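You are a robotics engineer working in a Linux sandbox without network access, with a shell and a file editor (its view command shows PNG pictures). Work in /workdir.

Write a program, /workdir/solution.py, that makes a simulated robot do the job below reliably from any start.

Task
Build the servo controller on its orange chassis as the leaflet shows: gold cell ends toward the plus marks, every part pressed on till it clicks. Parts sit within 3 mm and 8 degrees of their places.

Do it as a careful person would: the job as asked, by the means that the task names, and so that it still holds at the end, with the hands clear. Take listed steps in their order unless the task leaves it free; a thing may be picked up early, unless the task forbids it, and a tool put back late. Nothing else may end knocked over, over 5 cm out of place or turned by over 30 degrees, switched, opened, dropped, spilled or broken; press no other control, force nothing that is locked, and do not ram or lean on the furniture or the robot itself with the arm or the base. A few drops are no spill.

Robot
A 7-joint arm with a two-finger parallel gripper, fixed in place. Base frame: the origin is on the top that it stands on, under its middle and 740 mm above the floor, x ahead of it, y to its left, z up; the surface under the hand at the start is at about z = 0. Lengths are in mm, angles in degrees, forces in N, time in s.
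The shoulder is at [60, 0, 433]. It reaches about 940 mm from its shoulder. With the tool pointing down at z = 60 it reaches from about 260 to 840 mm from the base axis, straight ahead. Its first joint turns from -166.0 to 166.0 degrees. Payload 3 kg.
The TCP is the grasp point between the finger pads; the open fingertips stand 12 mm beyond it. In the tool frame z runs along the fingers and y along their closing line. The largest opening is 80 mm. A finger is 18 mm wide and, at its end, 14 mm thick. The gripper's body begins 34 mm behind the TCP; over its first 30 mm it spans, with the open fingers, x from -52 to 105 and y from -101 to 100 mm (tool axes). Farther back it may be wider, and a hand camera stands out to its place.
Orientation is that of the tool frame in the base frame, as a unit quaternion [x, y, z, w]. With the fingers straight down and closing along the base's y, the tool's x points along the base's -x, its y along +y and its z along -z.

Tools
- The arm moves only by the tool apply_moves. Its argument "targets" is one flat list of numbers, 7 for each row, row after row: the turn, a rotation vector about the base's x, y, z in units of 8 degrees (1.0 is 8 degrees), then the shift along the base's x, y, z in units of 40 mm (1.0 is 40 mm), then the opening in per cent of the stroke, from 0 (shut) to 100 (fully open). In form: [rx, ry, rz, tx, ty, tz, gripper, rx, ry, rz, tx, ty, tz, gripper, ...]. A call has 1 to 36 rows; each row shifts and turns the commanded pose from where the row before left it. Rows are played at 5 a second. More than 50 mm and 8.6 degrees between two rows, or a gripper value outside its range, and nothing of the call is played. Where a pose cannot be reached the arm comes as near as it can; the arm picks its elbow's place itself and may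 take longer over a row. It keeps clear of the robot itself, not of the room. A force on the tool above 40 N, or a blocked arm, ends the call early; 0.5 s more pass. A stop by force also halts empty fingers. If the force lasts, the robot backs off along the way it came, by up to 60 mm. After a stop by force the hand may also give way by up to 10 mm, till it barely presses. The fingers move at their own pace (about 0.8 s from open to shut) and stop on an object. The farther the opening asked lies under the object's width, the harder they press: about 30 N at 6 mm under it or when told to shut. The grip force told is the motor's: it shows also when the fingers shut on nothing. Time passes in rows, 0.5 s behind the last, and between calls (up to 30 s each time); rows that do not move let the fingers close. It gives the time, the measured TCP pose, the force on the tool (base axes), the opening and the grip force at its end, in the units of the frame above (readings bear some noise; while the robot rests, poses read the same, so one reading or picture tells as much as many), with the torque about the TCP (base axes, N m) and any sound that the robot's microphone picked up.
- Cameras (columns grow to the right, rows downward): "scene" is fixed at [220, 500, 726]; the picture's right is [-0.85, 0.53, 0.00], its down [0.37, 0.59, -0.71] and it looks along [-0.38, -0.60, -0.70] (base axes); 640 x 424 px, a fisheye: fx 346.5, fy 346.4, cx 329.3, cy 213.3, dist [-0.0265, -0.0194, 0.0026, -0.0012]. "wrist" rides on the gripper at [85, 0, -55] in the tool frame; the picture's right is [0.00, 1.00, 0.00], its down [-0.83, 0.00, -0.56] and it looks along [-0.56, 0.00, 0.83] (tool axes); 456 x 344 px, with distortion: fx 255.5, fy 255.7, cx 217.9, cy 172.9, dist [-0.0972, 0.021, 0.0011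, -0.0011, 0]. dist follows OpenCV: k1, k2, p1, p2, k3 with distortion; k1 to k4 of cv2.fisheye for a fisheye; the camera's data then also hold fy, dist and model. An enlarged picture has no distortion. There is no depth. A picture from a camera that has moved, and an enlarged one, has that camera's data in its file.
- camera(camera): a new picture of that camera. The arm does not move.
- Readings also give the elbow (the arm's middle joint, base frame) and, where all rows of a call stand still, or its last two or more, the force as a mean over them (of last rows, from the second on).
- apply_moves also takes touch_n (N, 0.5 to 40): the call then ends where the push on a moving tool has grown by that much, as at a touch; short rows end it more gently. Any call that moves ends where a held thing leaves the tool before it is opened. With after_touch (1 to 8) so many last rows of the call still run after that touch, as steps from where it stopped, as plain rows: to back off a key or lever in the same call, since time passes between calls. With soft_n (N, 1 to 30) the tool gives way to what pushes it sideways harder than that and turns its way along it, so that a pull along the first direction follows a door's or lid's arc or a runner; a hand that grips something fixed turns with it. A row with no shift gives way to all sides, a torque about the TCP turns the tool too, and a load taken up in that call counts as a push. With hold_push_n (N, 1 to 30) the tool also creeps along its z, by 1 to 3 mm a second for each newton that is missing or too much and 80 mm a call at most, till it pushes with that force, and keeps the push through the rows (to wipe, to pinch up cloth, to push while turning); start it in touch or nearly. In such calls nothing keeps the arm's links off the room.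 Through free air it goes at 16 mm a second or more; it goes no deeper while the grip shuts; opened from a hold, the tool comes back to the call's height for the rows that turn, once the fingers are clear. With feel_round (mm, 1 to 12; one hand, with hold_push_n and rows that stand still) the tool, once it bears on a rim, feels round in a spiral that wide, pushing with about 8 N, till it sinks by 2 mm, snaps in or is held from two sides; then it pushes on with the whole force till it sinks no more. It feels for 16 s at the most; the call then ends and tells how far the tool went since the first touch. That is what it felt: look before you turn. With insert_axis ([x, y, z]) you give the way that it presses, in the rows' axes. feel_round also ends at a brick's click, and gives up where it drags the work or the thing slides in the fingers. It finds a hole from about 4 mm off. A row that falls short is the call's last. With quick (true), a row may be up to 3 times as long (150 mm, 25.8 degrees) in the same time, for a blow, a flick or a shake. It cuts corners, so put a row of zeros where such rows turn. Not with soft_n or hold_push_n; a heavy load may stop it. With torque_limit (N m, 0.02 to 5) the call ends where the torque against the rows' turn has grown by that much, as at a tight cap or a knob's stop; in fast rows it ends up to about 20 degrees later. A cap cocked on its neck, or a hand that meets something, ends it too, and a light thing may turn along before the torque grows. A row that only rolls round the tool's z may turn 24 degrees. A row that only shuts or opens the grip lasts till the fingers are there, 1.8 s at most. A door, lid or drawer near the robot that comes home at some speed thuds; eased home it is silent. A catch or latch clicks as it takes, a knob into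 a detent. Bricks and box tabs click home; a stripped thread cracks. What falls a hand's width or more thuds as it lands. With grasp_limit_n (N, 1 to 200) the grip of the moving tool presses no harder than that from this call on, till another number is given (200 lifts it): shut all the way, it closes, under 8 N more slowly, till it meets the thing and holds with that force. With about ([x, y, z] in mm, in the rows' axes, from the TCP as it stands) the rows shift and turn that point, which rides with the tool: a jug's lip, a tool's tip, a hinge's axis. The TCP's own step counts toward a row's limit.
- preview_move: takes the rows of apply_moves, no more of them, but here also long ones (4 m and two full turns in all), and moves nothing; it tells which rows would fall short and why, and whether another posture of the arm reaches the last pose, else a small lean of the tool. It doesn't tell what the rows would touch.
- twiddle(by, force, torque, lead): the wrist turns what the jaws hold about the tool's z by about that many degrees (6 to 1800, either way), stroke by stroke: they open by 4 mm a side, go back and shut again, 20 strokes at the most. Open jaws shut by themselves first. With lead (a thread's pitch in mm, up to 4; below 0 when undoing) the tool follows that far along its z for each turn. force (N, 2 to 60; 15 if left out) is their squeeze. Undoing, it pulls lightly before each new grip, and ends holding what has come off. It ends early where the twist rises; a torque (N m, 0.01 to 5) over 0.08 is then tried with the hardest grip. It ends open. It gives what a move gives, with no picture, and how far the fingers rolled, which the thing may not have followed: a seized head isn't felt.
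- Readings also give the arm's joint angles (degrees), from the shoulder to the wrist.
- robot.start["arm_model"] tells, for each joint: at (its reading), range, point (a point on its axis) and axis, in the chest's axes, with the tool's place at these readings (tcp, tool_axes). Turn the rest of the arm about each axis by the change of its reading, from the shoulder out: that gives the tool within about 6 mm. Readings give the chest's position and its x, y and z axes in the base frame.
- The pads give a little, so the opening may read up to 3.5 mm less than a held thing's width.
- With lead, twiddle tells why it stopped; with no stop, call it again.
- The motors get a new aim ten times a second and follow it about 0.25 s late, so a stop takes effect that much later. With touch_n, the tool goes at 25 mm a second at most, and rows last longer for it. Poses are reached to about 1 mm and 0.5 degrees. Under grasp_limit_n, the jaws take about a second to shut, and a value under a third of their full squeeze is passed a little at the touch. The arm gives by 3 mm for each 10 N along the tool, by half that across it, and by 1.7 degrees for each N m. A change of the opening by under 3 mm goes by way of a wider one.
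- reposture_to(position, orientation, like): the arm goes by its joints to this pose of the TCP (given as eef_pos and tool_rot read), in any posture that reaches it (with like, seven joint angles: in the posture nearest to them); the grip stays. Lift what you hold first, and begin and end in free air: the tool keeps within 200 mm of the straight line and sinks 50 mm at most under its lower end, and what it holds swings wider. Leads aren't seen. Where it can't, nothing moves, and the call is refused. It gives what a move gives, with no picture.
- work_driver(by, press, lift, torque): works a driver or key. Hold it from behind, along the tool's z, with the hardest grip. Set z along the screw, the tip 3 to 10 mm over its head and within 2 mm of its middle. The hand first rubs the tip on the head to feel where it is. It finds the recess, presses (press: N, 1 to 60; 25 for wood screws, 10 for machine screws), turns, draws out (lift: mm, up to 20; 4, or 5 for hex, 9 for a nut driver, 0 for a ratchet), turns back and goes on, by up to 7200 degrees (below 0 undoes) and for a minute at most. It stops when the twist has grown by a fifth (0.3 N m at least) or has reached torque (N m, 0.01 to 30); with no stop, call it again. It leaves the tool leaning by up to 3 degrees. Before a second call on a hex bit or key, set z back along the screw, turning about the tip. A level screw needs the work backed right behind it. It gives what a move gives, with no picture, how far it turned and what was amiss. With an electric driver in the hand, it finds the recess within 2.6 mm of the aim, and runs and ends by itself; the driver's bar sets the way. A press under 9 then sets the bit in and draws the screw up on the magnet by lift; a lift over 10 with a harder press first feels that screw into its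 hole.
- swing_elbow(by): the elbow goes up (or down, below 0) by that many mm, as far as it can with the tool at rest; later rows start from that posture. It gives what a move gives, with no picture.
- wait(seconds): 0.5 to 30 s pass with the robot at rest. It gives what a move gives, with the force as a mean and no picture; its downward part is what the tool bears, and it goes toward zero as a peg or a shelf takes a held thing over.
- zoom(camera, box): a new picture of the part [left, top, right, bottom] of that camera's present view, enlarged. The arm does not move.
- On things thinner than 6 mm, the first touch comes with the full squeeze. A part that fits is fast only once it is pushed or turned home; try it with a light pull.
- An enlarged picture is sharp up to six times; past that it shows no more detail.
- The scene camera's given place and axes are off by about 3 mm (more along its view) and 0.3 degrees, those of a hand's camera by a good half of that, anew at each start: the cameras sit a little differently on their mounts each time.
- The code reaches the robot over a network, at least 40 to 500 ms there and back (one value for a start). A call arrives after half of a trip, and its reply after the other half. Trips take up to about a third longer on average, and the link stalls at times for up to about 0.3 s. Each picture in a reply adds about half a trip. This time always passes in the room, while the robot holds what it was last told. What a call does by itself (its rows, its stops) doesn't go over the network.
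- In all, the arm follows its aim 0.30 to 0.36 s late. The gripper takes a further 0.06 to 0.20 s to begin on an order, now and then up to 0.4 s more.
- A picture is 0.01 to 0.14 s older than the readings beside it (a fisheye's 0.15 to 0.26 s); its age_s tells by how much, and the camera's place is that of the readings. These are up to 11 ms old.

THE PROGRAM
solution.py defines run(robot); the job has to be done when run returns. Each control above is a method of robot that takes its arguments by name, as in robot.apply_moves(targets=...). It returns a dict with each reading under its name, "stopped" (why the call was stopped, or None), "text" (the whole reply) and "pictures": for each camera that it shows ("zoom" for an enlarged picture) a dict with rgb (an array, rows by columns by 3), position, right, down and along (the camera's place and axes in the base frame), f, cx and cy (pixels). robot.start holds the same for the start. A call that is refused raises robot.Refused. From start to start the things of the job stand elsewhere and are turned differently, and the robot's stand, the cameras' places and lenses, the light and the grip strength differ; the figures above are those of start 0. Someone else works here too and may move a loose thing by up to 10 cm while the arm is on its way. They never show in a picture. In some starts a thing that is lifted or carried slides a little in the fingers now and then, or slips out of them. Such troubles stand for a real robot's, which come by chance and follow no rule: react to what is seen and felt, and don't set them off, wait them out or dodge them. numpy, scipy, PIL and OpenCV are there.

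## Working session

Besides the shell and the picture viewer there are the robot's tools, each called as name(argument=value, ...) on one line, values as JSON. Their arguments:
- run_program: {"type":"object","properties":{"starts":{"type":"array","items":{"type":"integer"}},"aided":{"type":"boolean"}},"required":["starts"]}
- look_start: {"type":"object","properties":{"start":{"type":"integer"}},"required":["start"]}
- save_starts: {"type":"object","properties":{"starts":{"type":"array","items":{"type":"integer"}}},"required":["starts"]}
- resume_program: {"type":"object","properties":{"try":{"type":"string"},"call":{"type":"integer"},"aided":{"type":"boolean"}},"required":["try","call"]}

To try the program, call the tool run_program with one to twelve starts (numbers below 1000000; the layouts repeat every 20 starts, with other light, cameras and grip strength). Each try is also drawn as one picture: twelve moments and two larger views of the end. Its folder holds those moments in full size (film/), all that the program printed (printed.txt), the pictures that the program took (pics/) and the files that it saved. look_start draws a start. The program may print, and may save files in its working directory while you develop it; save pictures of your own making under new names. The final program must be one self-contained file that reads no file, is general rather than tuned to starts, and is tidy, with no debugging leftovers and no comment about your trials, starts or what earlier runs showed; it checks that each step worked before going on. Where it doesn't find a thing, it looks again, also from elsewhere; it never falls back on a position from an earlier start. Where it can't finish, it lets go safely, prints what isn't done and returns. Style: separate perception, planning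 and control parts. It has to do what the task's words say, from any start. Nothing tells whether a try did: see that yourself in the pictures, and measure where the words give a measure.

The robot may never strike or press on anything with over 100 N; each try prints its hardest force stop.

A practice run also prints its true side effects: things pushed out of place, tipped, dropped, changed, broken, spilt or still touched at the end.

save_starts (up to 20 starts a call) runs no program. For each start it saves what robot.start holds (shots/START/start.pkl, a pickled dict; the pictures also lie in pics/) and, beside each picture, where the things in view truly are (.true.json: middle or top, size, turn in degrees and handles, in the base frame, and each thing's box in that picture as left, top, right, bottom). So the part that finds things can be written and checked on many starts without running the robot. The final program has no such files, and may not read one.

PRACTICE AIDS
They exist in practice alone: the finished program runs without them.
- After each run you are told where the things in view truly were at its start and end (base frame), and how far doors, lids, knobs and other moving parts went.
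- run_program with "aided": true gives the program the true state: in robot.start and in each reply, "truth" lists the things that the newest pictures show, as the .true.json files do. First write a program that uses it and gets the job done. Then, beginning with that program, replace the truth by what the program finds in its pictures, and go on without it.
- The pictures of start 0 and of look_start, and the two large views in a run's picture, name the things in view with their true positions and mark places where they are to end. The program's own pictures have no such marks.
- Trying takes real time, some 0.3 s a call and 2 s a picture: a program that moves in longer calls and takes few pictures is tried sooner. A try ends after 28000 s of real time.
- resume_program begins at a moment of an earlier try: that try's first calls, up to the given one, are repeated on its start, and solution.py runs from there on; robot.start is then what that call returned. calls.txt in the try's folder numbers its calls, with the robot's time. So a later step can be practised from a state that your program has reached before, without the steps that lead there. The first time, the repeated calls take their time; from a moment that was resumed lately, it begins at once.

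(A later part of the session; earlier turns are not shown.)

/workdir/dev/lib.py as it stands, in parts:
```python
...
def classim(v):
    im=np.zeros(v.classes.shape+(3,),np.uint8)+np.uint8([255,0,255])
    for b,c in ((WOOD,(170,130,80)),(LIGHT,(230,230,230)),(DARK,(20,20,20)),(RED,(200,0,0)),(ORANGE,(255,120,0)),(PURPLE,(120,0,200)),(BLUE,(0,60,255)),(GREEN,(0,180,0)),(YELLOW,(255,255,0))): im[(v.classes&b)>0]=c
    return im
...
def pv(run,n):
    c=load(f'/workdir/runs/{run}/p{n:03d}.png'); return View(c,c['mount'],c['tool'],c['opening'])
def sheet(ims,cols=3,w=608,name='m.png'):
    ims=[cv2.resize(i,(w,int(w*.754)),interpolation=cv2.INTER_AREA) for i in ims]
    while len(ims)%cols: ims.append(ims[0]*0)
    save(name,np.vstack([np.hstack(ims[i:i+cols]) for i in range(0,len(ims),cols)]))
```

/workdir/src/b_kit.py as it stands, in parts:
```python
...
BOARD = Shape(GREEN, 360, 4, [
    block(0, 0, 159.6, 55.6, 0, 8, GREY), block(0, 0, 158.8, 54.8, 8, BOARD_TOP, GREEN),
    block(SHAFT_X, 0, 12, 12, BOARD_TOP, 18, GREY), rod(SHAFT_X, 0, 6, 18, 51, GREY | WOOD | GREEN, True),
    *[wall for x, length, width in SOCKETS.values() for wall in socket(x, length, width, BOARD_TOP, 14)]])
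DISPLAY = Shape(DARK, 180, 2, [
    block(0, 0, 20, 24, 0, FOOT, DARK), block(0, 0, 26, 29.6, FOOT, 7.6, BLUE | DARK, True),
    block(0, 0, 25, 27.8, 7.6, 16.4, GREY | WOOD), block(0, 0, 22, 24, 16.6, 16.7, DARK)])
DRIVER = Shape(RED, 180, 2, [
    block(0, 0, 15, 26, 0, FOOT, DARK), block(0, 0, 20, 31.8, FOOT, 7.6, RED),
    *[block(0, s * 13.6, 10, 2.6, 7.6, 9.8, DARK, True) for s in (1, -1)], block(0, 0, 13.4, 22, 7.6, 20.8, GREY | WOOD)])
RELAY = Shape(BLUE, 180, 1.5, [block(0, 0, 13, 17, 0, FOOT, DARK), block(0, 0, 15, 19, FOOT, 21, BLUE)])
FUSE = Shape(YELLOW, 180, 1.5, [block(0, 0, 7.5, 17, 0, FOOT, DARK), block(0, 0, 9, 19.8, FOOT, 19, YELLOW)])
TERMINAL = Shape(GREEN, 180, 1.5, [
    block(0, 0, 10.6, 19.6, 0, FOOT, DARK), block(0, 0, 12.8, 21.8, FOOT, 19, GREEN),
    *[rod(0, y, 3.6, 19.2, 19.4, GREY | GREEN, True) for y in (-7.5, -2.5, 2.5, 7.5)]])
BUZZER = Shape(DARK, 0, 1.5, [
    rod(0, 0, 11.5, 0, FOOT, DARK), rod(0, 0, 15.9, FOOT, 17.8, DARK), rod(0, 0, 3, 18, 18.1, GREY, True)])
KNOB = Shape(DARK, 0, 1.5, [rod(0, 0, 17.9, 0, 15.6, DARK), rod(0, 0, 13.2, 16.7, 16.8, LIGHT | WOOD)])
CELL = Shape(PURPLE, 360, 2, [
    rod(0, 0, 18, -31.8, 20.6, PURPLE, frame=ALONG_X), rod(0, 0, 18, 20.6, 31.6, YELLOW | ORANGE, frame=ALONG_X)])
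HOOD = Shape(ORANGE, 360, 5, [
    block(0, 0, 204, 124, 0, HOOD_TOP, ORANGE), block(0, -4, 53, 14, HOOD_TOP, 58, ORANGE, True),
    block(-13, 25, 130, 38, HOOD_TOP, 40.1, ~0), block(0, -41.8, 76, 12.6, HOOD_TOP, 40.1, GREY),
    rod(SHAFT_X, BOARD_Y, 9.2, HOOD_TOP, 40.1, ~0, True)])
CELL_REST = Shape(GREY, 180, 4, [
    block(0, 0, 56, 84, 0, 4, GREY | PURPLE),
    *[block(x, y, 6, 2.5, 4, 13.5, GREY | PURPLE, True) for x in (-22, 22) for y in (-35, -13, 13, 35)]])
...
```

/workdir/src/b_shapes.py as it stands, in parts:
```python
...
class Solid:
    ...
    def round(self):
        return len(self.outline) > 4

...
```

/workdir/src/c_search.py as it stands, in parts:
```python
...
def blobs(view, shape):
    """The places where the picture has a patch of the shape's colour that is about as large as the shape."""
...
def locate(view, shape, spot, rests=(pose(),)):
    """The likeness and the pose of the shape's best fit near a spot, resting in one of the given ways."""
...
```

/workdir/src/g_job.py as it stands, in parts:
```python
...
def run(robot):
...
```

```bash
cd /workdir; cat src/f_control.py src/g_job.py; cat dev/devlog.py dev/lib.py
```

```text
# ======================================================================================
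# Control: the arm and its camera
# ======================================================================================

class Arm:
    """The robot's controls, with the pose that it was last told (aim) and what it reads."""

    def __init__(self, robot):
        self.robot, self.opening, self.mount, self.snapped = robot, 80.0, np.eye(4), False
        self.note(robot.start)
        self.aim = self.tool

    def note(self, reply):
        self.tool = pose(reply['eef_pos'])
        self.tool[:3, :3] = Rotation.from_quat(reply['tool_rot']).as_matrix()
        self.posture, self.width = np.array(reply['joint angles'], float), reply['gripper_width']
        self.force = np.array(reply.get('mean force', reply['wrist_force']), float)
        self.snapped |= any(sound in str(reply.get('heard')) for sound in ('snap', 'click'))
        if reply.get('heard') or reply.get('stopped'): log('   ', reply.get('heard'), str(reply.get('stopped'))[:90])  # DEV
        return reply

    def move(self, T=None, opening=None, step=25.0, rests=0, **options):
        """Go straight to T, by step mm a row, and rest there; tells whether nothing stopped the arm."""
        start, T = self.aim, self.aim if T is None else T
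        self.opening = self.opening if opening is None else min(opening, 80.0)
        shift, turn, grip = T[:3, 3] - start[:3, 3], turn_between(start, T), self.opening / 0.8
        count = int(np.clip(np.ceil(max(norm(shift) / step, norm(turn) / 5)), 1, 36 - rests))
        rows = [*turn / 8 / count, *shift / 40 / count, grip] * count + [0, 0, 0, 0, 0, 0, grip] * rests
        reply = self.note(self.robot.apply_moves(targets=[float(x) for x in rows], **options))
        self.aim = T
        if "on the row's line" in str(reply['stopped']):
            share = np.clip(dot(self.tool[:3, 3] - start[:3, 3], shift) / max(shift @ shift, 1e-6), 0, 1)
            self.aim = shifted(T, *(share - 1) * shift)
        elif reply['stopped'] or 'hold_push_n' in options:
            self.aim = self.tool
        return not reply['stopped']

    def swing(self, goal):
        """Go to a posture on the straight way in joint space, in legs short enough for the robot to keep to it."""
        start = self.posture
        legs = int(np.ceil(max(abs(goal - start)[:6].max() / 70, abs(goal - start)[6] / 130, 0.5)))
        for q in np.linspace(start, goal, legs + 1)[1:]:
            T = link_frames(q)[0, 7]
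            try:
                reply = self.note(self.robot.reposture_to(
                    position=T[:3, 3].tolist(), orientation=Rotation.from_matrix(T[:3, :3]).as_quat().tolist(), like=q.tolist()))
            except self.robot.Refused as refusal:
                log('REFUSED', self.posture, q)  # DEV
                raise Trouble(f'a move was refused: {refusal}')
            self.aim = self.tool if reply['stopped'] else T
            if reply['stopped']:
                raise Trouble(f'the arm was stopped: {reply["stopped"]}')
            if abs(q - self.posture).max() > 10: log('DEV', q, self.posture)  # DEV

    def travel(self, strokes, room, load=Boxes()):
        """Go to where the first of the strokes that can be got to begins, and return that stroke."""
        for stroke in strokes[:4]:
            if not len(load.frames) and self.opening > stroke.opening + 3:
                self.move(opening=stroke.opening)
            way = plan_way(self.posture, stroke.posture, HAND_BODY + fingers(self.width) + load, room)
            if way is not None:
                for posture in way:
                    self.swing(posture)
                if apart(self.aim, stroke.poses[0]) < 15:
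                    return stroke
        raise Trouble('there is no clear way for the arm')

    def look(self):
        picture = self.robot.camera(camera='wrist')['pictures']['wrist']
        keep(picture, self)  # DEV
        self.wide = View(picture, self.mount, self.tool, self.width)
        return self.wide

    def zoom(self, points):
        """An enlarged picture round these points, from where the last look was taken."""
        size = np.array([self.wide.width, self.wide.height], float)
        pixels = np.clip(self.wide.project(points), 0, size)
        half = size / 2 * np.clip(((np.ptp(pixels, axis=0) + 8) / size).max(), 1 / 6, 1)
        middle = np.clip((pixels.min(0) + pixels.max(0)) / 2, half, size - half)
        picture = self.robot.zoom(camera='wrist', box=[*map(float, middle - half), *map(float, middle + half)])['pictures']['zoom']
        keep(picture, self)  # DEV
        return View(picture, self.mount, self.tool, self.width)

    def study(self, shape, T, slack=6.0):
        """A new enlarged picture of a shape that is thought to be at T."""
        self.look()
        return self.zoom(carry(T, shape.middle + (shape.size / 2 + slack) * CUBE))


# ======================================================================================
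# Control: the job
# ======================================================================================

SURE, LIKELY = 0.8, 0.6
BEARINGS = (0, -40, -80, 40, 80)
LINE_UP = 18.0


class Scout:
    """Moves the camera about to learn where things are."""

    def __init__(self, arm, bench):
        self.arm, self.bench = arm, bench

    def look_from(self, options, target, room):
        """A picture from the best of the (cost, tool pose) options, or None if the arm gets to none of them."""
        try:
            self.arm.travel(plan_look(options, target, room, self.arm.posture), room)
        except Trouble as trouble:
            print(f'Could not look at {np.round(target[:2])}: {trouble}')
            return None
        return self.arm.look()

    def look_at(self, target, distance, yaw=None):
        """A picture of the target from above, with the hand turned by about this yaw if one is given."""
        yaws = [(0, y) for y in range(0, 360, 30)] if yaw is None else [(abs(y), yaw + y) for y in (0, 20, -20, 40, -40)]
        return self.look_from([(cost + abs(pitch - 22) / 2, aimed_at(target, distance, y, pitch))
                               for cost, y in yaws for pitch in (0, 22, 45)], target, self.bench.room())

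    def overlook(self, bearing, radius, room):
        """A picture of the bench in this direction, from high up."""
        target = carry(pose((60, 0, 0), bearing), (radius, 0, 0))
        return self.look_from([(abs(turn) / 3 + (30 - pitch), aimed_at(target, 520, bearing + turn, pitch))
                               for turn in (0, 30, -30, 60, -60) for pitch in (30, 20, 8)], target, room)

    def survey(self):
        """Sweep over the bench, keeping above everything and over wood that has been seen, and find the chassis."""
        bench, best = self.bench, (LIKELY, None)
        bench.views.append(self.arm.look())
        for offset, radius in ((0, 340), (15, 420), (-15, 260)):
            for bearing in BEARINGS:
                bench.map_out()
                view = self.overlook(bearing + offset, radius, bench.room() + Boxes.spanning((-900, 1200, -1200, 1200, 0, 275)))
                if view is not None:
                    bench.views.append(view)
                    for spot in blobs(view, CHASSIS) if best[0] < 0.75 else []:
                        best = max(best, locate(view, CHASSIS, spot), key=lambda fit: fit[0])
            if best[1] is not None:
                bench.chassis = best[1]
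                bench.map_out()
                bench.find_leaflet()
                bench.map_out()
                return
        raise Trouble('the chassis was not found')

    def measure_chassis(self):
        """Look at the chassis from all round, for its exact place, the camera's mount and the plus marks."""
        bench, views = self.bench, []
        for turn in (0, 90, 180, 270, 45, 225):
            if len(views) < 10 and self.look_at(carry(bench.chassis, (0, 0, PLATE_TOP)), 260, heading(bench.chassis) + turn):
                views += [self.arm.zoom(carry(bench.chassis, (x, 0, PLATE_TOP) + CUBE * (55, 66, 0))) for x in (-55, 55)]
        if len(views) < 6:
            raise Trouble('the chassis could not be seen from enough sides')
        bench.chassis, self.arm.mount = calibrate(CHASSIS, bench.chassis, views, self.arm.mount)
        log('chassis', bench.chassis[:3, 3], heading(bench.chassis), self.arm.mount[:3, 3], turn_between(pose(), self.arm.mount), len(views), [round(likeness(v, CHASSIS, bench.chassis), 2) for v in views])  # DEV
        if np.median([likeness(view, CHASSIS, bench.chassis) for view in views]) < LIKELY:
            raise Trouble('the chassis does not look as it should')
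        for cell in (part for part in bench.parts if part.shape is CELL):
            if plus_end(views, bench.chassis, cell.seat[0, 3]) < 0:
                cell.seat = cell.seat @ pose(yaw=180)

    def scan(self, parts, sightings):
        """Enlarge each patch of the last picture that may be one of these parts, and add what fits to the sightings."""
        bench, wide, zooms = self.bench, self.arm.wide, {}
        known = sum((p.shape.bounds.at(p.place) for p in bench.parts if p not in parts and not p.fitted and p.place is not None),
                    OWN_BODY + bench.leaflet + bench.walls + bench.assembly())
        for shape in sorted({part.shape for part in parts}, key=lambda shape: -shape.size.prod()):
            for spot in blobs(wide, shape):
                sure = [s for s in distinct(sightings) if s.score > SURE]
                taken = sum((s.shape.bounds.at(s.place) for s in sure), known)
                if (sum(s.shape is shape for s in sure) >= sum(part.shape is shape for part in parts)
                        or norm(spot - SHOULDER) > 950 or taken.hide(spot, wide.camera[:3, 3], -2)[0]):
                    continue
                key = (*spot[:2] // 12, max(shape.size.max(), 32))
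                if key not in zooms:
                    zooms[key] = self.arm.zoom(spot + CUBE * (0.62 * key[2], 0.62 * key[2], 10))
                score, place = locate(zooms[key], shape, spot)
                if place is not None:
                    sightings.append(Sighting(score, shape, place))

    def take_stock(self):
        """Find the loose parts and the cell rest."""
        bench, sightings = self.bench, []
        rest = Part('cell rest', CELL_REST, None, None, None)
        things = bench.parts + [rest]
        for bearing in (70, 35, 0, -35, -70):
            view = self.overlook(bearing, 330, bench.room())
            if view is not None:
                bench.views.append(view)
                self.scan(things, sightings)
        for thing, sighting in allot(things, sightings, LIKELY):
            thing.place = sighting.place
            log('found', thing.name, round(sighting.score, 2), thing.place[:2, 3], round(heading(thing.place)))  # DEV
        if rest.place is not None:
            bench.cell_rest = CELL_REST.bounds.at(rest.place)
        bench.map_out()
        keep_map(bench)  # DEV

    def seek(self, part, near=None):
        """Find a part anew: round a spot if one is given, then all over the bench, then at whatever looked a bit like it."""
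        bench, sightings = self.bench, []
        bench.note(part, None)

        def looks():
            if near is not None:
                yield self.look_at(np.array([*near[:2], 0]), 330)
                yield self.look_at(np.array([*near[:2], 0]), 400, heading(self.arm.tool) + 270)
            for bearing, radius in itertools.product((-90, -45, 0, 45, 90), (260, 480)):
                yield self.overlook(bearing, radius, bench.room())
            for hint in [s for s in distinct(sightings) if s.shape is part.shape][:5]:
                yield self.look_at(hint.place[:3, 3], 230)

        for view in filter(None, looks()):
            self.scan([part], sightings)
            log('  seek', part.name, [(round(s.score, 2), s.place[:3, 3]) for s in distinct(sightings)][:3])  # DEV
            for _, sighting in allot([part], sightings, 0.68):
                return bench.note(part, sighting.place)
        raise Trouble('it was not found')


class Fitter:
    """Takes the parts and presses them on."""

    def __init__(self, arm, bench, scout):
        self.arm, self.bench, self.scout = arm, bench, scout

    def fit(self, part):
        """Get one part on, trying again after a mishap."""
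        for _ in range(8):
            if part.place is None:
                self.scout.seek(part)
            try:
                picks = plan_pick(part, part.place, self.bench, self.arm.posture)
                if not picks:
                    self.fetch(part)
                elif self.approach(part, picks):
                    self.seat(part, self.take(part))
                    return
            except Trouble as trouble:
                print(f'The {part.name}: {trouble}')
                raise  # DEV
        raise Trouble('it would not go on')

    def approach(self, part, strokes):
        """Go over the part and look; tells whether it still lies about where the strokes were planned for."""
        arm, bench, planned = self.arm, self.bench, part.place
        self.stroke = arm.travel(strokes, bench.room())
        arm.move(self.stroke.poses[0], self.stroke.opening)
        views = [arm.study(part.shape, planned, 12)]
        score, place = locate(views[0], part.shape, carry(planned, part.shape.middle), [planned])
        log(' hover', round(score, 2), round(self.stroke.cost), self.stroke.opening, arm.posture.round())  # DEV
        if score < 0.5:
            print(f'The {part.name} is not where it was.')
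            self.scout.seek(part, planned[:3, 3])
            return False
        bench.note(part, min((place @ turn for turn in alike_turns(part.shape)), key=lambda T: norm(turn_between(T, planned))))
        log('  off', (part.place - planned)[:3, 3], turn_between(planned, part.place))  # DEV
        if apart(part.place, planned) > 8 or norm(turn_between(planned, part.place)) > 10:
            return False
        self.grasp = inv(planned) @ self.stroke.poses[-1]
        arm.move(run_in(part.place @ self.grasp)[2], touch_n=6)
        views.append(arm.study(part.shape, part.place))
        place = refine(part.shape, part.place, views, (2, 1.5, 1, 0.6), (0, 1, 2, 5))
        log('  z', (place - part.place)[:3, 3], round(likeness(views[1], part.shape, place), 2))  # DEV
        if abs(place[2, 3]) < 1.5:
            place = refine(part.shape, shifted(place, z=-place[2, 3]), views, (1, 0.6))
        if likeness(views[1], part.shape, place) < 0.5:
            arm.move(self.stroke.poses[0])
            return False
        part.place = place
        return True

    def take(self, part):
        """Go down to the part, grip it and lift it; returns the tool's pose in the part's frame."""
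        arm, poses = self.arm, run_in(part.place @ self.grasp)
        if not (arm.move(poses[-2], touch_n=6) and arm.move(poses[-1], step=3, touch_n=4)):
            arm.move(poses[-2])
            arm.move(poses[0])
            raise Trouble('the fingers met something')
        arm.move(opening=0, rests=2)
        view = arm.study(part.shape, part.place)
        place = refine(part.shape, part.place, [view], (2, 1.5, 1, 0.6))
        log('  shut', arm.width, (arm.tool - arm.aim)[:3, 3], (place - part.place)[:3, 3], turn_between(part.place, place), round(likeness(view, part.shape, place), 2))  # DEV
        grasp = inv(place) @ arm.tool
        self.seen_as = inv(refine(part.shape, place, [view], (1, 0.6), (0, 2, 4), arm.tool[:3, :3])) @ arm.tool
        self.held_width = arm.width
        self.bench.note(part, None)
        arm.move(poses[-2], step=6)
        arm.move(poses[0])
        return grasp

    def check_hold(self, part, grasp):
        """The grasp as it is now, in case the part has slid in the fingers."""
        arm = self.arm
        if arm.width < self.held_width - 4:
            raise Trouble('it slipped out of the fingers')
        before = arm.tool @ inv(self.seen_as)
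        view = arm.study(part.shape, before)
        now = refine(part.shape, before, [view], (2, 1.5, 1, 0.6), (0, 2, 4), arm.tool[:3, :3])
        log('  hold', arm.width, (inv(arm.tool) @ now - inv(self.seen_as))[:3, 3], turn_between(before, now), round(likeness(view, part.shape, now), 2))  # DEV
        return grasp

    def fetch(self, part):
        """Move a part that cannot be taken for its seat as it lies to a spot where it can."""
        arm, bench = self.arm, self.bench
        pick, put = plan_fetch(part, bench, arm.posture)
        log(' fetch to', put.target[:2, 3], 'lean', round(np.degrees(np.arccos(-pick.poses[-1][2, 2]))))  # DEV
        if self.approach(part, [pick]):
            grasp = self.take(part)
            arm.travel([put], bench.room(), part.shape.bounds.at(inv(grasp)))
            self.check_hold(part, grasp)
            arm.move(put.poses[-2], touch_n=6)
            arm.move(shifted(put.poses[-1], z=-3), step=1.5, touch_n=2.5)
            arm.move(opening=max(pick.opening, arm.width + 10), rests=2)
            arm.move(put.poses[-2])
            arm.move(put.poses[0])
            bench.note(part, put.target)

    def seat(self, part, grasp):
        """Bring the held part to its seat and press it on."""
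        arm, bench = self.arm, self.bench
        stroke = arm.travel(plan_seating(part, grasp, bench, arm.posture), bench.room(), part.shape.bounds.at(inv(grasp)))
        log(' seat', round(stroke.cost), arm.posture.round())  # DEV
        grasp = self.check_hold(part, grasp)
        arm.move(shifted(stroke.target @ grasp, z=LINE_UP), touch_n=6)
        grasp = self.check_hold(part, grasp)
        goal, arm.snapped = stroke.target @ grasp, False
        if part.drop:
            arm.move(shifted(goal, z=part.drop), step=1.5, touch_n=3)
            log('  let go', (arm.tool - goal)[:3, 3], arm.force)  # DEV
        else:
            self.press(goal)
        arm.move(opening=arm.width + RELEASE + 1, rests=2)
        arm.move(shifted(arm.aim, z=20), step=7)
        arm.move(shifted(goal, z=HOVER))
        self.inspect(part, stroke.target)
        if not arm.snapped:
            top = part.shape.corners[:, 2].max()
            over = bench.chassis @ pose((*part.seat[:2, 3], part.seat[2, 3] + top + FINGERTIP))
            over[:3, :3] = goal[:3, :3]
            arm.move(shifted(over, z=20), opening=0)
            self.press(over)
            arm.move(shifted(goal, z=HOVER))
            arm.move(opening=60)
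            self.inspect(part, stroke.target)
        part.place, part.fitted = stroke.target, True

    def inspect(self, part, seat):
        view = self.arm.study(part.shape, seat)
        place = refine(part.shape, seat, [view], (2, 1.5, 1, 0.6), (0, 1, 2, 5))
        log('  sits', (inv(seat) @ place)[:3, 3], turn_between(seat, place), round(likeness(view, part.shape, place), 2))  # DEV

    def press(self, goal):
        """Push down to the goal and on, until the part snaps in; then take the load off."""
        arm = self.arm
        arm.move(goal, step=1.5, touch_n=5)
        log('  touch', (arm.tool - goal)[:3, 3], arm.force, arm.snapped)  # DEV
        while not arm.snapped and arm.force[2] < 22 and arm.aim[2, 3] > goal[2, 3] - 12:
            arm.move(shifted(arm.aim, z=-1.5), rests=2)
            log('  push', (arm.tool - goal)[:3, 3], arm.force, arm.snapped)  # DEV
        arm.move(shifted(arm.aim, z=max(arm.tool[2, 3] - arm.aim[2, 3], 0)), rests=1)


def run(robot):
    arm = Arm(robot)
    bench = Bench(arm.tool[:2, 3], robot.start['pictures']['scene']['position'])
    scout = Scout(arm, bench)
    fitter = Fitter(arm, bench, scout)
    scout.survey()
    scout.measure_chassis()
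    scout.take_stock()
    for part in bench.parts:
        log(part.name, clock())  # DEV
        fitter.fit(part)


import json, time
np.set_printoptions(suppress=True, precision=1, linewidth=200)
KEPT = [0]
def log(*a):
    print(f'[{KEPT[0]}]', *a, flush=True)
def clock():
    return round(time.process_time())
def keep(p, arm):
    KEPT[0] += 1
    n = f'p{KEPT[0]:03d}'
    cv2.imwrite(n + '.png', np.asarray(p['rgb'])[:, :, ::-1])
    json.dump({**{k: (x.tolist() if hasattr(x, 'tolist') else x) for k, x in p.items() if k != 'rgb'}, 'opening': arm.width, 'tool': arm.tool.tolist(), 'mount': arm.mount.tolist()}, open(n + '.json', 'w'))
def keep_map(B):
    import pickle
    pickle.dump({'wood': B.wood, 'chassis': B.chassis, 'places': [p.place for p in B.parts], **{k: (getattr(B, k).frames, getattr(B, k).halves) for k in ('walls', 'leaflet', 'cell_rest', 'strangers', 'scene_camera')}}, open('bench.pkl', 'wb'))
import glob, json, sys, time
for f in ('a_geometry','b_shapes','b_kit','c_vision','c_search','c_world','d_arm','e_plan'):
    try: exec(compile(open(f'/workdir/src/{f}.py').read(),f,'exec'))
    except FileNotFoundError: pass
from util import load, save
np.set_printoptions(precision=2,suppress=True,linewidth=170)
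def mk(p,mount=np.eye(4),opening=80):
    c=load(p); v=View(c,mount)
    if 'dist' in c: v=View(c,mount,v.given@inv(TOOL_TO_CAMERA),opening)
    return v
def draw(v,shape,T,im=None,k=2,col=(0,255,255)):
    if im is None: im=cv2.resize(v.rgb,None,fx=k,fy=k,interpolation=cv2.INTER_CUBIC)
    for u in v.project(carry(T,shape.edges(v.eye(T))[:,:3])): cv2.circle(im,tuple(np.clip(((u+.5)*k-.5)*8,-1e5,1e5).round().astype(int).tolist()),8,col,-1,cv2.LINE_AA,3)
    return im
def dims(shape,obs,reach=1.0,show=None):
    """obs: list of (T,[views]); estimates plane offsets with free level poses"""
    cols={};A=[];b=[];w=[]
    def col(k): return cols.setdefault(k,len(cols))
    for oi,(T,views) in enumerate(obs):
        for v in views:
            m=match_edges(v,shape,T,reach); r=m.misses(T); P=carry(T,m.rows[:,:3]); u0=v.project(P)
            G=np.stack([dot(v.project(P+e*.01)-u0,m.normals)/.01 for e in T[:3,:3].T],-1)
            for i,row in enumerate(m.rows):
                s=shape.solids[int(row[14])];e={}
                if row[12]: N=np.array([row[6:9]]);D=N.T
                else: N=np.array([row[6:9],row[9:12]]);D=np.linalg.pinv(N)
                for n,d in zip(N,D.T):
                    nl=s.frame[:3,:3].T@n; ax=abs(nl).argmax()
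                    if s.round and abs(nl[2])<.5:
                        e[col((int(row[14]),'r'))]=G[i]@d
                        if not np.allclose(s.outline.mean(0),0): e[col((int(row[14]),'cx'))]=G[i]@d*nl[0];e[col((int(row[14]),'cy'))]=G[i]@d*nl[1]
                    else: e[col((int(row[14]),'xyz'[ax]+'-+'[int(nl[ax]>0)]))]=G[i]@d
                A.append(e);b.append(-r[i]);w.append(m.weights[i])
    M=np.zeros((len(A),len(cols)))
    for i,e in enumerate(A):
        for k,x in e.items(): M[i,k]=x
    b=np.array(b);w=np.array(w);x=np.zeros(len(cols))
    for sp in (6,4,2,1.5,1,1):
        ww=w/(1+((M@x-b)/sp)**2)**2; H=(M.T*ww)@M; x=np.linalg.solve(H+np.eye(len(x))*2,(M.T*ww)@b)
    for i,s in enumerate(shape.solids):
        if show and i not in show: continue
        base={'x-':s.outline[:,0].min(),'x+':s.outline[:,0].max(),'y-':s.outline[:,1].min(),'y+':s.outline[:,1].max(),'z-':s.low,'z+':s.high,'r':np.ptp(s.outline[:,0])/2,'cx':s.outline[:,0].mean(),'cy':s.outline[:,1].mean()}
        print('  ',i,' '.join(f"{k}{base[k]:.1f}>{base[k]+x[cols[i,k]]*(-1 if k[-1]=='-' else 1):.2f}" for k in base if (i,k) in cols and H[cols[i,k],cols[i,k]]>15))
def classim(v):
    im=np.zeros(v.classes.shape+(3,),np.uint8)+np.uint8([255,0,255])
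    for b,c in ((WOOD,(170,130,80)),(LIGHT,(230,230,230)),(DARK,(20,20,20)),(RED,(200,0,0)),(ORANGE,(255,120,0)),(PURPLE,(120,0,200)),(BLUE,(0,60,255)),(GREEN,(0,180,0)),(YELLOW,(255,255,0))): im[(v.classes&b)>0]=c
    return im
def mapim(B):
    im=cv2.resize(np.where(B.wood[...,None],np.uint8([200,170,120]),np.uint8([90,90,90])),None,fx=2,fy=2,interpolation=cv2.INTER_NEAREST)
    for boxes,c in ((B.walls,(255,255,255)),(B.leaflet,(0,255,255)),(B.strangers,(255,0,0)),(B.assembly()+B.loose(),(0,0,255)),(OWN_BODY,(0,0,0))):
        for f,h in zip(boxes.frames,boxes.halves):
            P=carry(f,np.array(list(itertools.product((1,-1),repeat=3)))*h)
            u=((P[:,:2]-GRID[0,0,:2])/GRID_STEP*2+1).astype(np.int32)
            cv2.polylines(im,[cv2.convexHull(u)],True,c,1)
            if boxes is B.strangers: cv2.putText(im,f'{2*h[2]:.0f}',tuple(u.mean(0).astype(int).tolist()),0,.33,(255,255,0))
    return im
def log(*a): print(*a)
def pv(run,n):
    c=load(f'/workdir/runs/{run}/p{n:03d}.png'); return View(c,c['mount'],c['tool'],c['opening'])
def sheet(ims,cols=3,w=608,name='m.png'):
    ims=[cv2.resize(i,(w,int(w*.754)),interpolation=cv2.INTER_AREA) for i in ims]
    while len(ims)%cols: ims.append(ims[0]*0)
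    save(name,np.vstack([np.hstack(ims[i:i+cols]) for i in range(0,len(ims),cols)]))
```

View /workdir/start0/pics/000_scene.png

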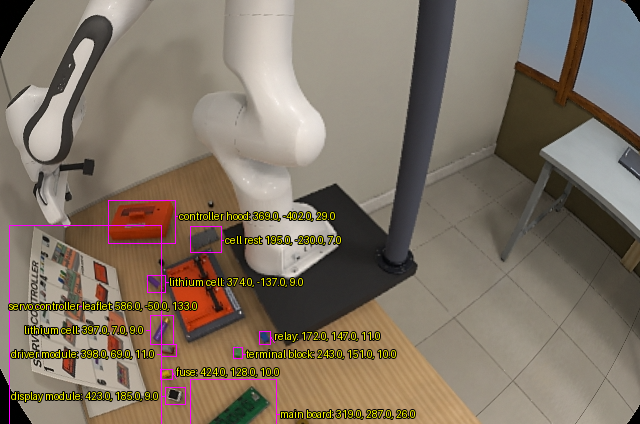

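```bash
cd /workdir; cat runs/014_start0/printed.txt | head -120; ls runs; ls dev; cat dev/util.py | head -40; cat shots/0/pics/*scene*.true.json | head -c 5000
```

```text
[21] chassis [270.7 -49.2  -0.6] -90.07541196840232 [0.  0.6 0.7] [-0.1  0.1  0. ] 10 [0.82, 0.76, 0.83, 0.82, 0.63, 0.73, 0.7, 0.76, 0.75, 0.72]
[21] plus {1: array([ 95., 110., 114.,  66., 106.,  86.]), -1: array([ 8., 12.,  7., 79., 13.])}
[21] plus {1: array([104.,  91.,  84.,  97.,  94.]), -1: array([ 6.,  5.,  6.,  5., 10.,  5.,  5.])}
[129] found main board 0.76 [320.5 287.7] -163
[129] found display module 0.8 [422.9 185. ] 52
[129] found relay 0.88 [172.6 147.5] -1
[129] found fuse 0.92 [424.1 128.3] 90
[129] found terminal block 0.94 [243.7 151. ] 153
[129] found buzzer 0.83 [ 340.  -198.7] 8
[129] found first cell 0.88 [397.    7.8] -137
[129] found second cell 0.83 [ 374.  -136.1] 117
[129] found hood 0.92 [ 368.8 -401.2] 153
[129] found knob 0.88 [ 131.3 -352.5] 5
[129] found cell rest 0.92 [ 195.8 -228.3] 90
[129] main board 242
[131]  hover 0.75 41 71 [ 24.  29.  17. 145. -10.  19.  34.]
[131]   off [-0.3 -0.4  0. ] [ 0.  0. -0.]
[133]   z [ 0.1 -0.   0.4] 0.81
[135]   shut 55.1 [ 0.2 -0.2  0.4] [ 0.2 -0.3  0. ] [ 0.   0.  -0.3] 0.77
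[135]  seat 17 [  20.   21.  -36.  160. -121.   -1.   17.]
[137]   hold 55.1 [ 0.7  0.  -1. ] [-0.7  0.   0. ] 0.67
[139]   hold 55.1 [ 1.1  0.  -0.7] [-0.7  0.   0. ] 0.59
[139]     snap stopped in row 12: the force on the tool changed by as much as was asked; the commanded po
[139]   touch [-0.4  0.2  0.8] [-2.9 -0.2  3.5] True
[141]   sits [0.  0.  0.3] [ 0.   0.  -0.2] 0.73
[141] display module 245
[143]  hover 0.9 40 43 [   8.   33.    6.  132. -146.   -7.  -72.]
[143]   off [0.7 0.1 0. ] [ 0.  0. -0.]
[145]   z [-0.1 -0.1 -0.4] 0.01
[147]  hover 0.02 34 43 [   8.   33.    6.  132. -145.   -7.  -73.]
The display module is not where it was.
[155]   seek display module [(0.64, array([485.7, 200.4,   0. ])), (0.45, array([284.6, 445.4,   0. ])), (0.41, array([393.7,  52.6,   0. ]))]
[163]   seek display module [(0.82, array([484.6, 202. ,   0. ])), (0.59, array([283.2, 448. ,   0. ])), (0.49, array([283.4, 383.2,   0. ]))]
[163]  fetch to [380. 224.] lean 15
[165]  hover 0.89 22 41.00000000000006 [ 61.  35. -27. 142.  -2.   5.  86.]
[165]   off [-0.7 -0.1  0. ] [ 0.   0.  -0.1]
[167]   z [ 0.3  0.1 -0.1] 0.88
[169]   shut 25.0 [-0.6 -0.  -0. ] [ 0.6 -0.3  0. ] [ 0.   0.  -0.1] 0.77
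[171]   hold 25.0 [-0.5  0.   0.3] [0.5 0.5 0. ] 0.82
[171]     None stopped in row 10: the force on the tool changed by as much as was asked; the commanded po
[173]  hover 0.82 20 43 [ 33.  25.   0. 153.  -8.   2.  -3.]
[173]   off [1.  0.3 0. ] [ 0.  0. -0.]
[175]   z [ 0.3 -0.1 -0.2] 0.76
[177]   shut 27.0 [0.1 0.  0.2] [ 0.3 -0.4  0. ] [ 0.   0.  -0.4] 0.75
[177]  seat 12 [   3.   17.  -18.  161. -119.   -6.   15.]
[179]   hold 27.0 [-1.8 -0.   1.2] [ 1. -0.  0.] 0.68
[181]   hold 27.0 [ 4.4  0.  -2.8] [-4.2  0.  -0. ] 0.55
[181]     snap stopped in row 12: the force on the tool changed by as much as was asked; the commanded po
[181]   touch [-0.4 -0.1  1.3] [0.3 0.5 1.3] True
[183]   sits [-0.3  0.3  1.6] [ 0.   0.  -0.3] 0.79
[183] driver module 262
[184]   seek driver module []
[185]   seek driver module []
[187]   seek driver module [(0.77, array([399.6,  68.5,   0. ]))]
The driver module: there is no room to take it
Traceback (most recent call last):
  File "solution.py", line 1443, in run
    fitter.fit(part)
    ~~~~~~~~~~^^^^^^
  File "solution.py", line 1304, in fit
    self.fetch(part)
    ~~~~~~~~~~^^^^^^
  File "solution.py", line 1375, in fetch
    pick, put = plan_fetch(part, bench, arm.posture)
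                ~~~~~~~~~~^^^^^^^^^^^^^^^^^^^^^^^^^^
  File "solution.py", line 1067, in plan_fetch
    raise Trouble('there is no room to take it')
<run_path>.Trouble: there is no room to take it
002_start1
003_start0
004_start0
005_start0
006_start0
007_start11
008_start0
009_start0
010_start0
010_start3
011_start0
011_start14
011_start15
011_start18
011_start6
011_start7
011_start9
012_start0
013_start0
014_start0
base.py
collect.py
devlog.py
kin.py
kin0.py
l1.png
l2.png
l3.png
l4.png
leaf.png
lib.py
m.png
m2.png
mech.py
mech2.py
mount0.npy
o1.txt
t.py
t1.py
t2.py
t3.py
t4.py
t5.py
util.py
import json, numpy as np, cv2, glob
def load(png):
    d=json.load(open(png[:-4]+'.json'))
    d={k:(np.array(v,float) if isinstance(v,list) else v) for k,v in d.items()}
    d['rgb']=cv2.imread(png)[:,:,::-1].copy()
    return d
def proj(c,P):
    P=np.asarray(P,float)-c['position']
    x=P@c['right'];y=P@c['down'];z=P@c['along']
    if c.get('model')=='fisheye':
        r=np.hypot(x,y)+1e-9;th=np.arctan2(r,z);k=c['dist'];td=th*(1+k[0]*th**2+k[1]*th**4+k[2]*th**6+k[3]*th**8)
        td=np.where(th>1.3,9,td)
        return np.stack([c['f']*x/r*td+c['cx'],c['fy']*y/r*td+c['cy']],-1)
    z=np.where(z<1,1e-3,z)
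    x=x/z;y=y/z
    if 'dist' in c and c.get('model')=='radial':
        k1,k2,p1,p2,k3=c['dist'];r2=x*x+y*y;s=1+k1*r2+k2*r2*r2+k3*r2**3
        x,y=x*s+2*p1*x*y+p2*(r2+2*x*x),y*s+p1*(r2+2*y*y)+2*p2*x*y
    return np.stack([c['f']*x+c['cx'],c.get('fy',c['f'])*y+c['cy']],-1)
def ray(c,uv):
    uv=np.asarray(uv,float)
    x=(uv[...,0]-c['cx'])/c['f'];y=(uv[...,1]-c['cy'])/c.get('fy',c['f'])
    if 'dist' in c and c.get('model')=='radial':
        k1,k2,p1,p2,k3=c['dist'];x0,y0=x,y
        for _ in range(20):
            r2=x*x+y*y;s=1+k1*r2+k2*r2*r2+k3*r2**3
            x,y=(x0-2*p1*x*y-p2*(r2+2*x*x))/s,(y0-p1*(r2+2*y*y)-2*p2*x*y)/s
    return x[...,None]*c['right']+y[...,None]*c['down']+c['along']
def onz(c,uv,z):
    d=ray(c,uv); return c['position']+d*((z-c['position'][2])/d[...,2])[...,None]
def plane(cams,o,u,v,W,H,res):
    """mosaic of plane o+a*u+b*v"""
    a,b=np.meshgrid(np.arange(int(W/res))*res,np.arange(int(H/res))*res)
    P=np.array(o)+a[...,None]*np.array(u)+b[...,None]*np.array(v)
    out=np.zeros(a.shape+(3,),np.uint8);best=np.zeros(a.shape)
    for c in cams:
        uv=proj(c,P).astype(np.float32);h,w=c['rgb'].shape[:2]
        m=np.minimum(np.minimum(uv[...,0],w-1-uv[...,0]),np.minimum(uv[...,1],h-1-uv[...,1]))
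        im=cv2.remap(c['rgb'],uv[...,0],uv[...,1],cv2.INTER_CUBIC)
        k=m>best;out[k]=im[k];best[k]=m[k]
{"time_s": 0.0, "things": [{"name": "main board", "centre": [319.0, 287.0, 26.0], "size": [160.0, 56.0, 52.0], "yaw": -163.0, "tilt": 0, "foot_top_z": [0.0, 52.0], "box": [190, 379, 276, 457]}, {"name": "display module", "centre": [423.0, 185.0, 9.0], "size": [26.0, 30.0, 18.0], "yaw": 52.0, "tilt": 0, "foot_top_z": [0.0, 18.0], "box": [165, 387, 185, 404]}, {"name": "driver module", "centre": [398.0, 69.0, 11.0], "size": [20.0, 32.0, 21.0], "yaw": -120.0, "tilt": 0, "foot_top_z": [0.0, 21.0], "box": [161, 344, 176, 356]}, {"name": "relay", "centre": [172.0, 147.0, 11.0], "size": [15.0, 19.0, 22.0], "yaw": -2.0, "tilt": 0, "foot_top_z": [0.0, 22.0], "box": [259, 331, 270, 344]}, {"name": "fuse", "centre": [424.0, 128.0, 10.0], "size": [9.0, 20.0, 20.0], "yaw": 91.0, "tilt": 0, "foot_top_z": [0.0, 20.0], "box": [160, 369, 172, 379]}, {"name": "terminal block", "centre": [243.0, 151.0, 10.0], "size": [13.0, 22.0, 20.0], "yaw": 152.0, "tilt": 0, "foot_top_z": [0.0, 20.0], "box": [233, 347, 242, 358]}, {"name": "lithium cell", "centre": [397.0, 7.0, 9.0], "size": [65.0, 18.0, 18.0], "yaw": -137.0, "tilt": 0, "foot_top_z": [0.0, 18.0], "box": [150, 315, 173, 344]}, {"name": "lithium cell", "centre": [374.0, -137.0, 9.0], "size": [65.0, 18.0, 18.0], "yaw": 117.0, "tilt": 0, "foot_top_z": [0.0, 18.0], "box": [147, 275, 165, 292]}, {"name": "controller hood", "centre": [369.0, -402.0, 29.0], "size": [204.0, 124.0, 58.0], "yaw": 153.0, "tilt": 0, "foot_top_z": [0.0, 58.0], "box": [108, 200, 175, 243]}, {"name": "servo controller leaflet", "centre": [586.0, -50.0, 133.0], "size": [420.0, 193.0, 265.0], "yaw": -90.0, "tilt": 0, "foot_top_z": [0.0, 265.0], "box": [9, 225, 161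, 442]}, {"name": "cell rest", "centre": [195.0, -230.0, 7.0], "size": [56.0, 84.0, 14.0], "yaw": -90.0, "tilt": 0, "foot_top_z": [0.0, 14.0], "box": [190, 226, 221, 252]}]}
```

```bash
cd /workdir/dev; cat t3.py; cat > t6.py <<'EOF'
from lib import *
import cProfile,pstats
for n in (22,67,104,121,128):
    v=pv('014_start0',n)
    for name,s in (('hood',HOOD),('board',BOARD),('rest',CELL_REST),('cell',CELL),('disp',DISPLAY),('drv',DRIVER),('relay',RELAY),('fuse',FUSE),('term',TERMINAL),('buz',BUZZER),('knob',KNOB)):
        print(n,name,len(blobs(v,s)),end='; ')
    print()
v=pv('014_start0',131)
for s in (HOOD,BOARD,CELL_REST,CELL,DISPLAY,DRIVER,RELAY,BUZZER):
    t=time.time(); locate(v,s,np.array([320,287,10.])); print(round(time.time()-t,2),end=' ')
cProfile.run('locate(v,BOARD,np.array([320,287,10.]))','/tmp/p'); pstats.Stats('/tmp/p').sort_stats('cumtime').print_stats(14)
sheet([pv('014_start0',n).rgb for n in (22,67,104,121,128)]+[classim(pv('014_start0',67))])
EOF
python t6.py; tail -5 ../runs/014_start0/calls.txt; ls ../runs/014_start0 | grep -v '^p[0-9]'
```

```text
from lib import *
SH={'main board':BOARD,'display module':DISPLAY,'driver module':DRIVER,'relay':RELAY,'fuse':FUSE,'terminal block':TERMINAL,'buzzer':BUZZER,'knob':KNOB,'lithium cell':CELL,'controller hood':HOOD}
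for r in sys.argv[2:]:
    things=json.load(open(r+'/things.json'))
    print(r)
    for p in sorted(glob.glob(r+'/d*_'+sys.argv[1]+'.png')):
        v=mk(p); t0=time.time()
        mid=v.on_level(v.centre*0+[v.width/2,v.height/2],10)
        t=min(things,key=lambda t:norm(np.array(t['centre'][:2])-mid[:2]))
        out=[]
        for n,S in SH.items():
            if S.size.max()>100 and sys.argv[1]=='far': continue
            best=(0,None)
            for spot in blobs(v,S):
                if norm(spot-mid)<15+S.size.max()/3:
                    f=locate(v,S,spot)
                    if f[0]>best[0]: best=f
            if best[1] is not None or n==t['name']:
                T=best[1]
                s=f"{n[:6]}:{best[0]:.2f}"
                if n==t['name']:
                    s='*'+s
                    if T is not None:
                        per=S.period or 1e-9
                        s+=f"(c{colour_match(v,S,T)[0]:.2f} d{norm(T[:2,3]-t['centre'][:2]):.1f} a{(heading(T)-t['yaw']+per/2)%per-per/2:.0f})"
                if best[0]>.35 or n==t['name']: out.append((best[0],s))
        print(' ',p[-12:-8],t['name'][:10],'|',' '.join(s for _,s in sorted(out,reverse=True)),f'{time.time()-t0:.1f}s')
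22 hood 2; 22 board 1; 22 rest 11; 22 cell 1; 22 disp 17; 22 drv 5; 22 relay 1; 22 fuse 5; 22 term 1; 22 buz 31; 22 knob 28; 
67 hood 3; 67 board 1; 67 rest 13; 67 cell 2; 67 disp 25; 67 drv 10; 67 relay 1; 67 fuse 3; 67 term 5; 67 buz 37; 67 knob 35; 
104 hood 2; 104 board 2; 104 rest 13; 104 cell 2; 104 disp 31; 104 drv 12; 104 relay 2; 104 fuse 5; 104 term 11; 104 buz 50; 104 knob 47; 
121 hood 2; 121 board 1; 121 rest 8; 121 cell 2; 121 disp 18; 121 drv 8; 121 relay 1; 121 fuse 3; 121 term 8; 121 buz 31; 121 knob 30; 
128 hood 2; 128 board 0; 128 rest 3; 128 cell 2; 128 disp 6; 128 drv 5; 128 relay 0; 128 fuse 3; 128 term 0; 128 buz 8; 128 knob 7; 
0.22 0.22 0.06 0.04 0.12 0.11 0.02 0.02 Mon Dec 21 16:46:22 2026    /tmp/p

         61253 function calls in 0.243 seconds

   Ordered by: cumulative time
   List reduced from 166 to 14 due to restriction <14>

   ncalls  tottime  percall  cumtime  percall filename:lineno(function)
        1    0.000    0.000    0.243    0.243 {built-in method builtins.exec}
        1    0.000    0.000    0.243    0.243 <string>:1(<module>)
        1    0.000    0.000    0.242    0.242 c_search:74(locate)
        5    0.001    0.000    0.189    0.038 c_search:62(best_shifts)
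       52    0.013    0.000    0.186    0.004 c_search:19(colour_match)
       66    0.037    0.001    0.077    0.001 b_shapes:90(unhidden)
       52    0.003    0.000    0.072    0.001 b_shapes:105(faces)
      508    0.013    0.000    0.061    0.000 c_vision:60(project)
        2    0.000    0.000    0.041    0.021 c_vision:147(refine)
      132    0.035    0.000    0.035    0.000 {method 'reduceat' of 'numpy.ufunc' objects}
       14    0.003    0.000    0.035    0.002 c_vision:107(match_edges)
      508    0.017    0.000    0.030    0.000 c_vision:54(distort)
     2512    0.024    0.000    0.024    0.000 {method 'reduce' of 'numpy.ufunc' objects}
      326    0.006    0.000    0.023    0.000 c_vision:75(shows)


267 414.4 s reposture_to
268 414.5 s camera
269 416.4 s reposture_to
270 416.5 s camera
271 416.7 s zoom
bench.pkl
calls.txt
film.png
printed.txt
solution.py
```

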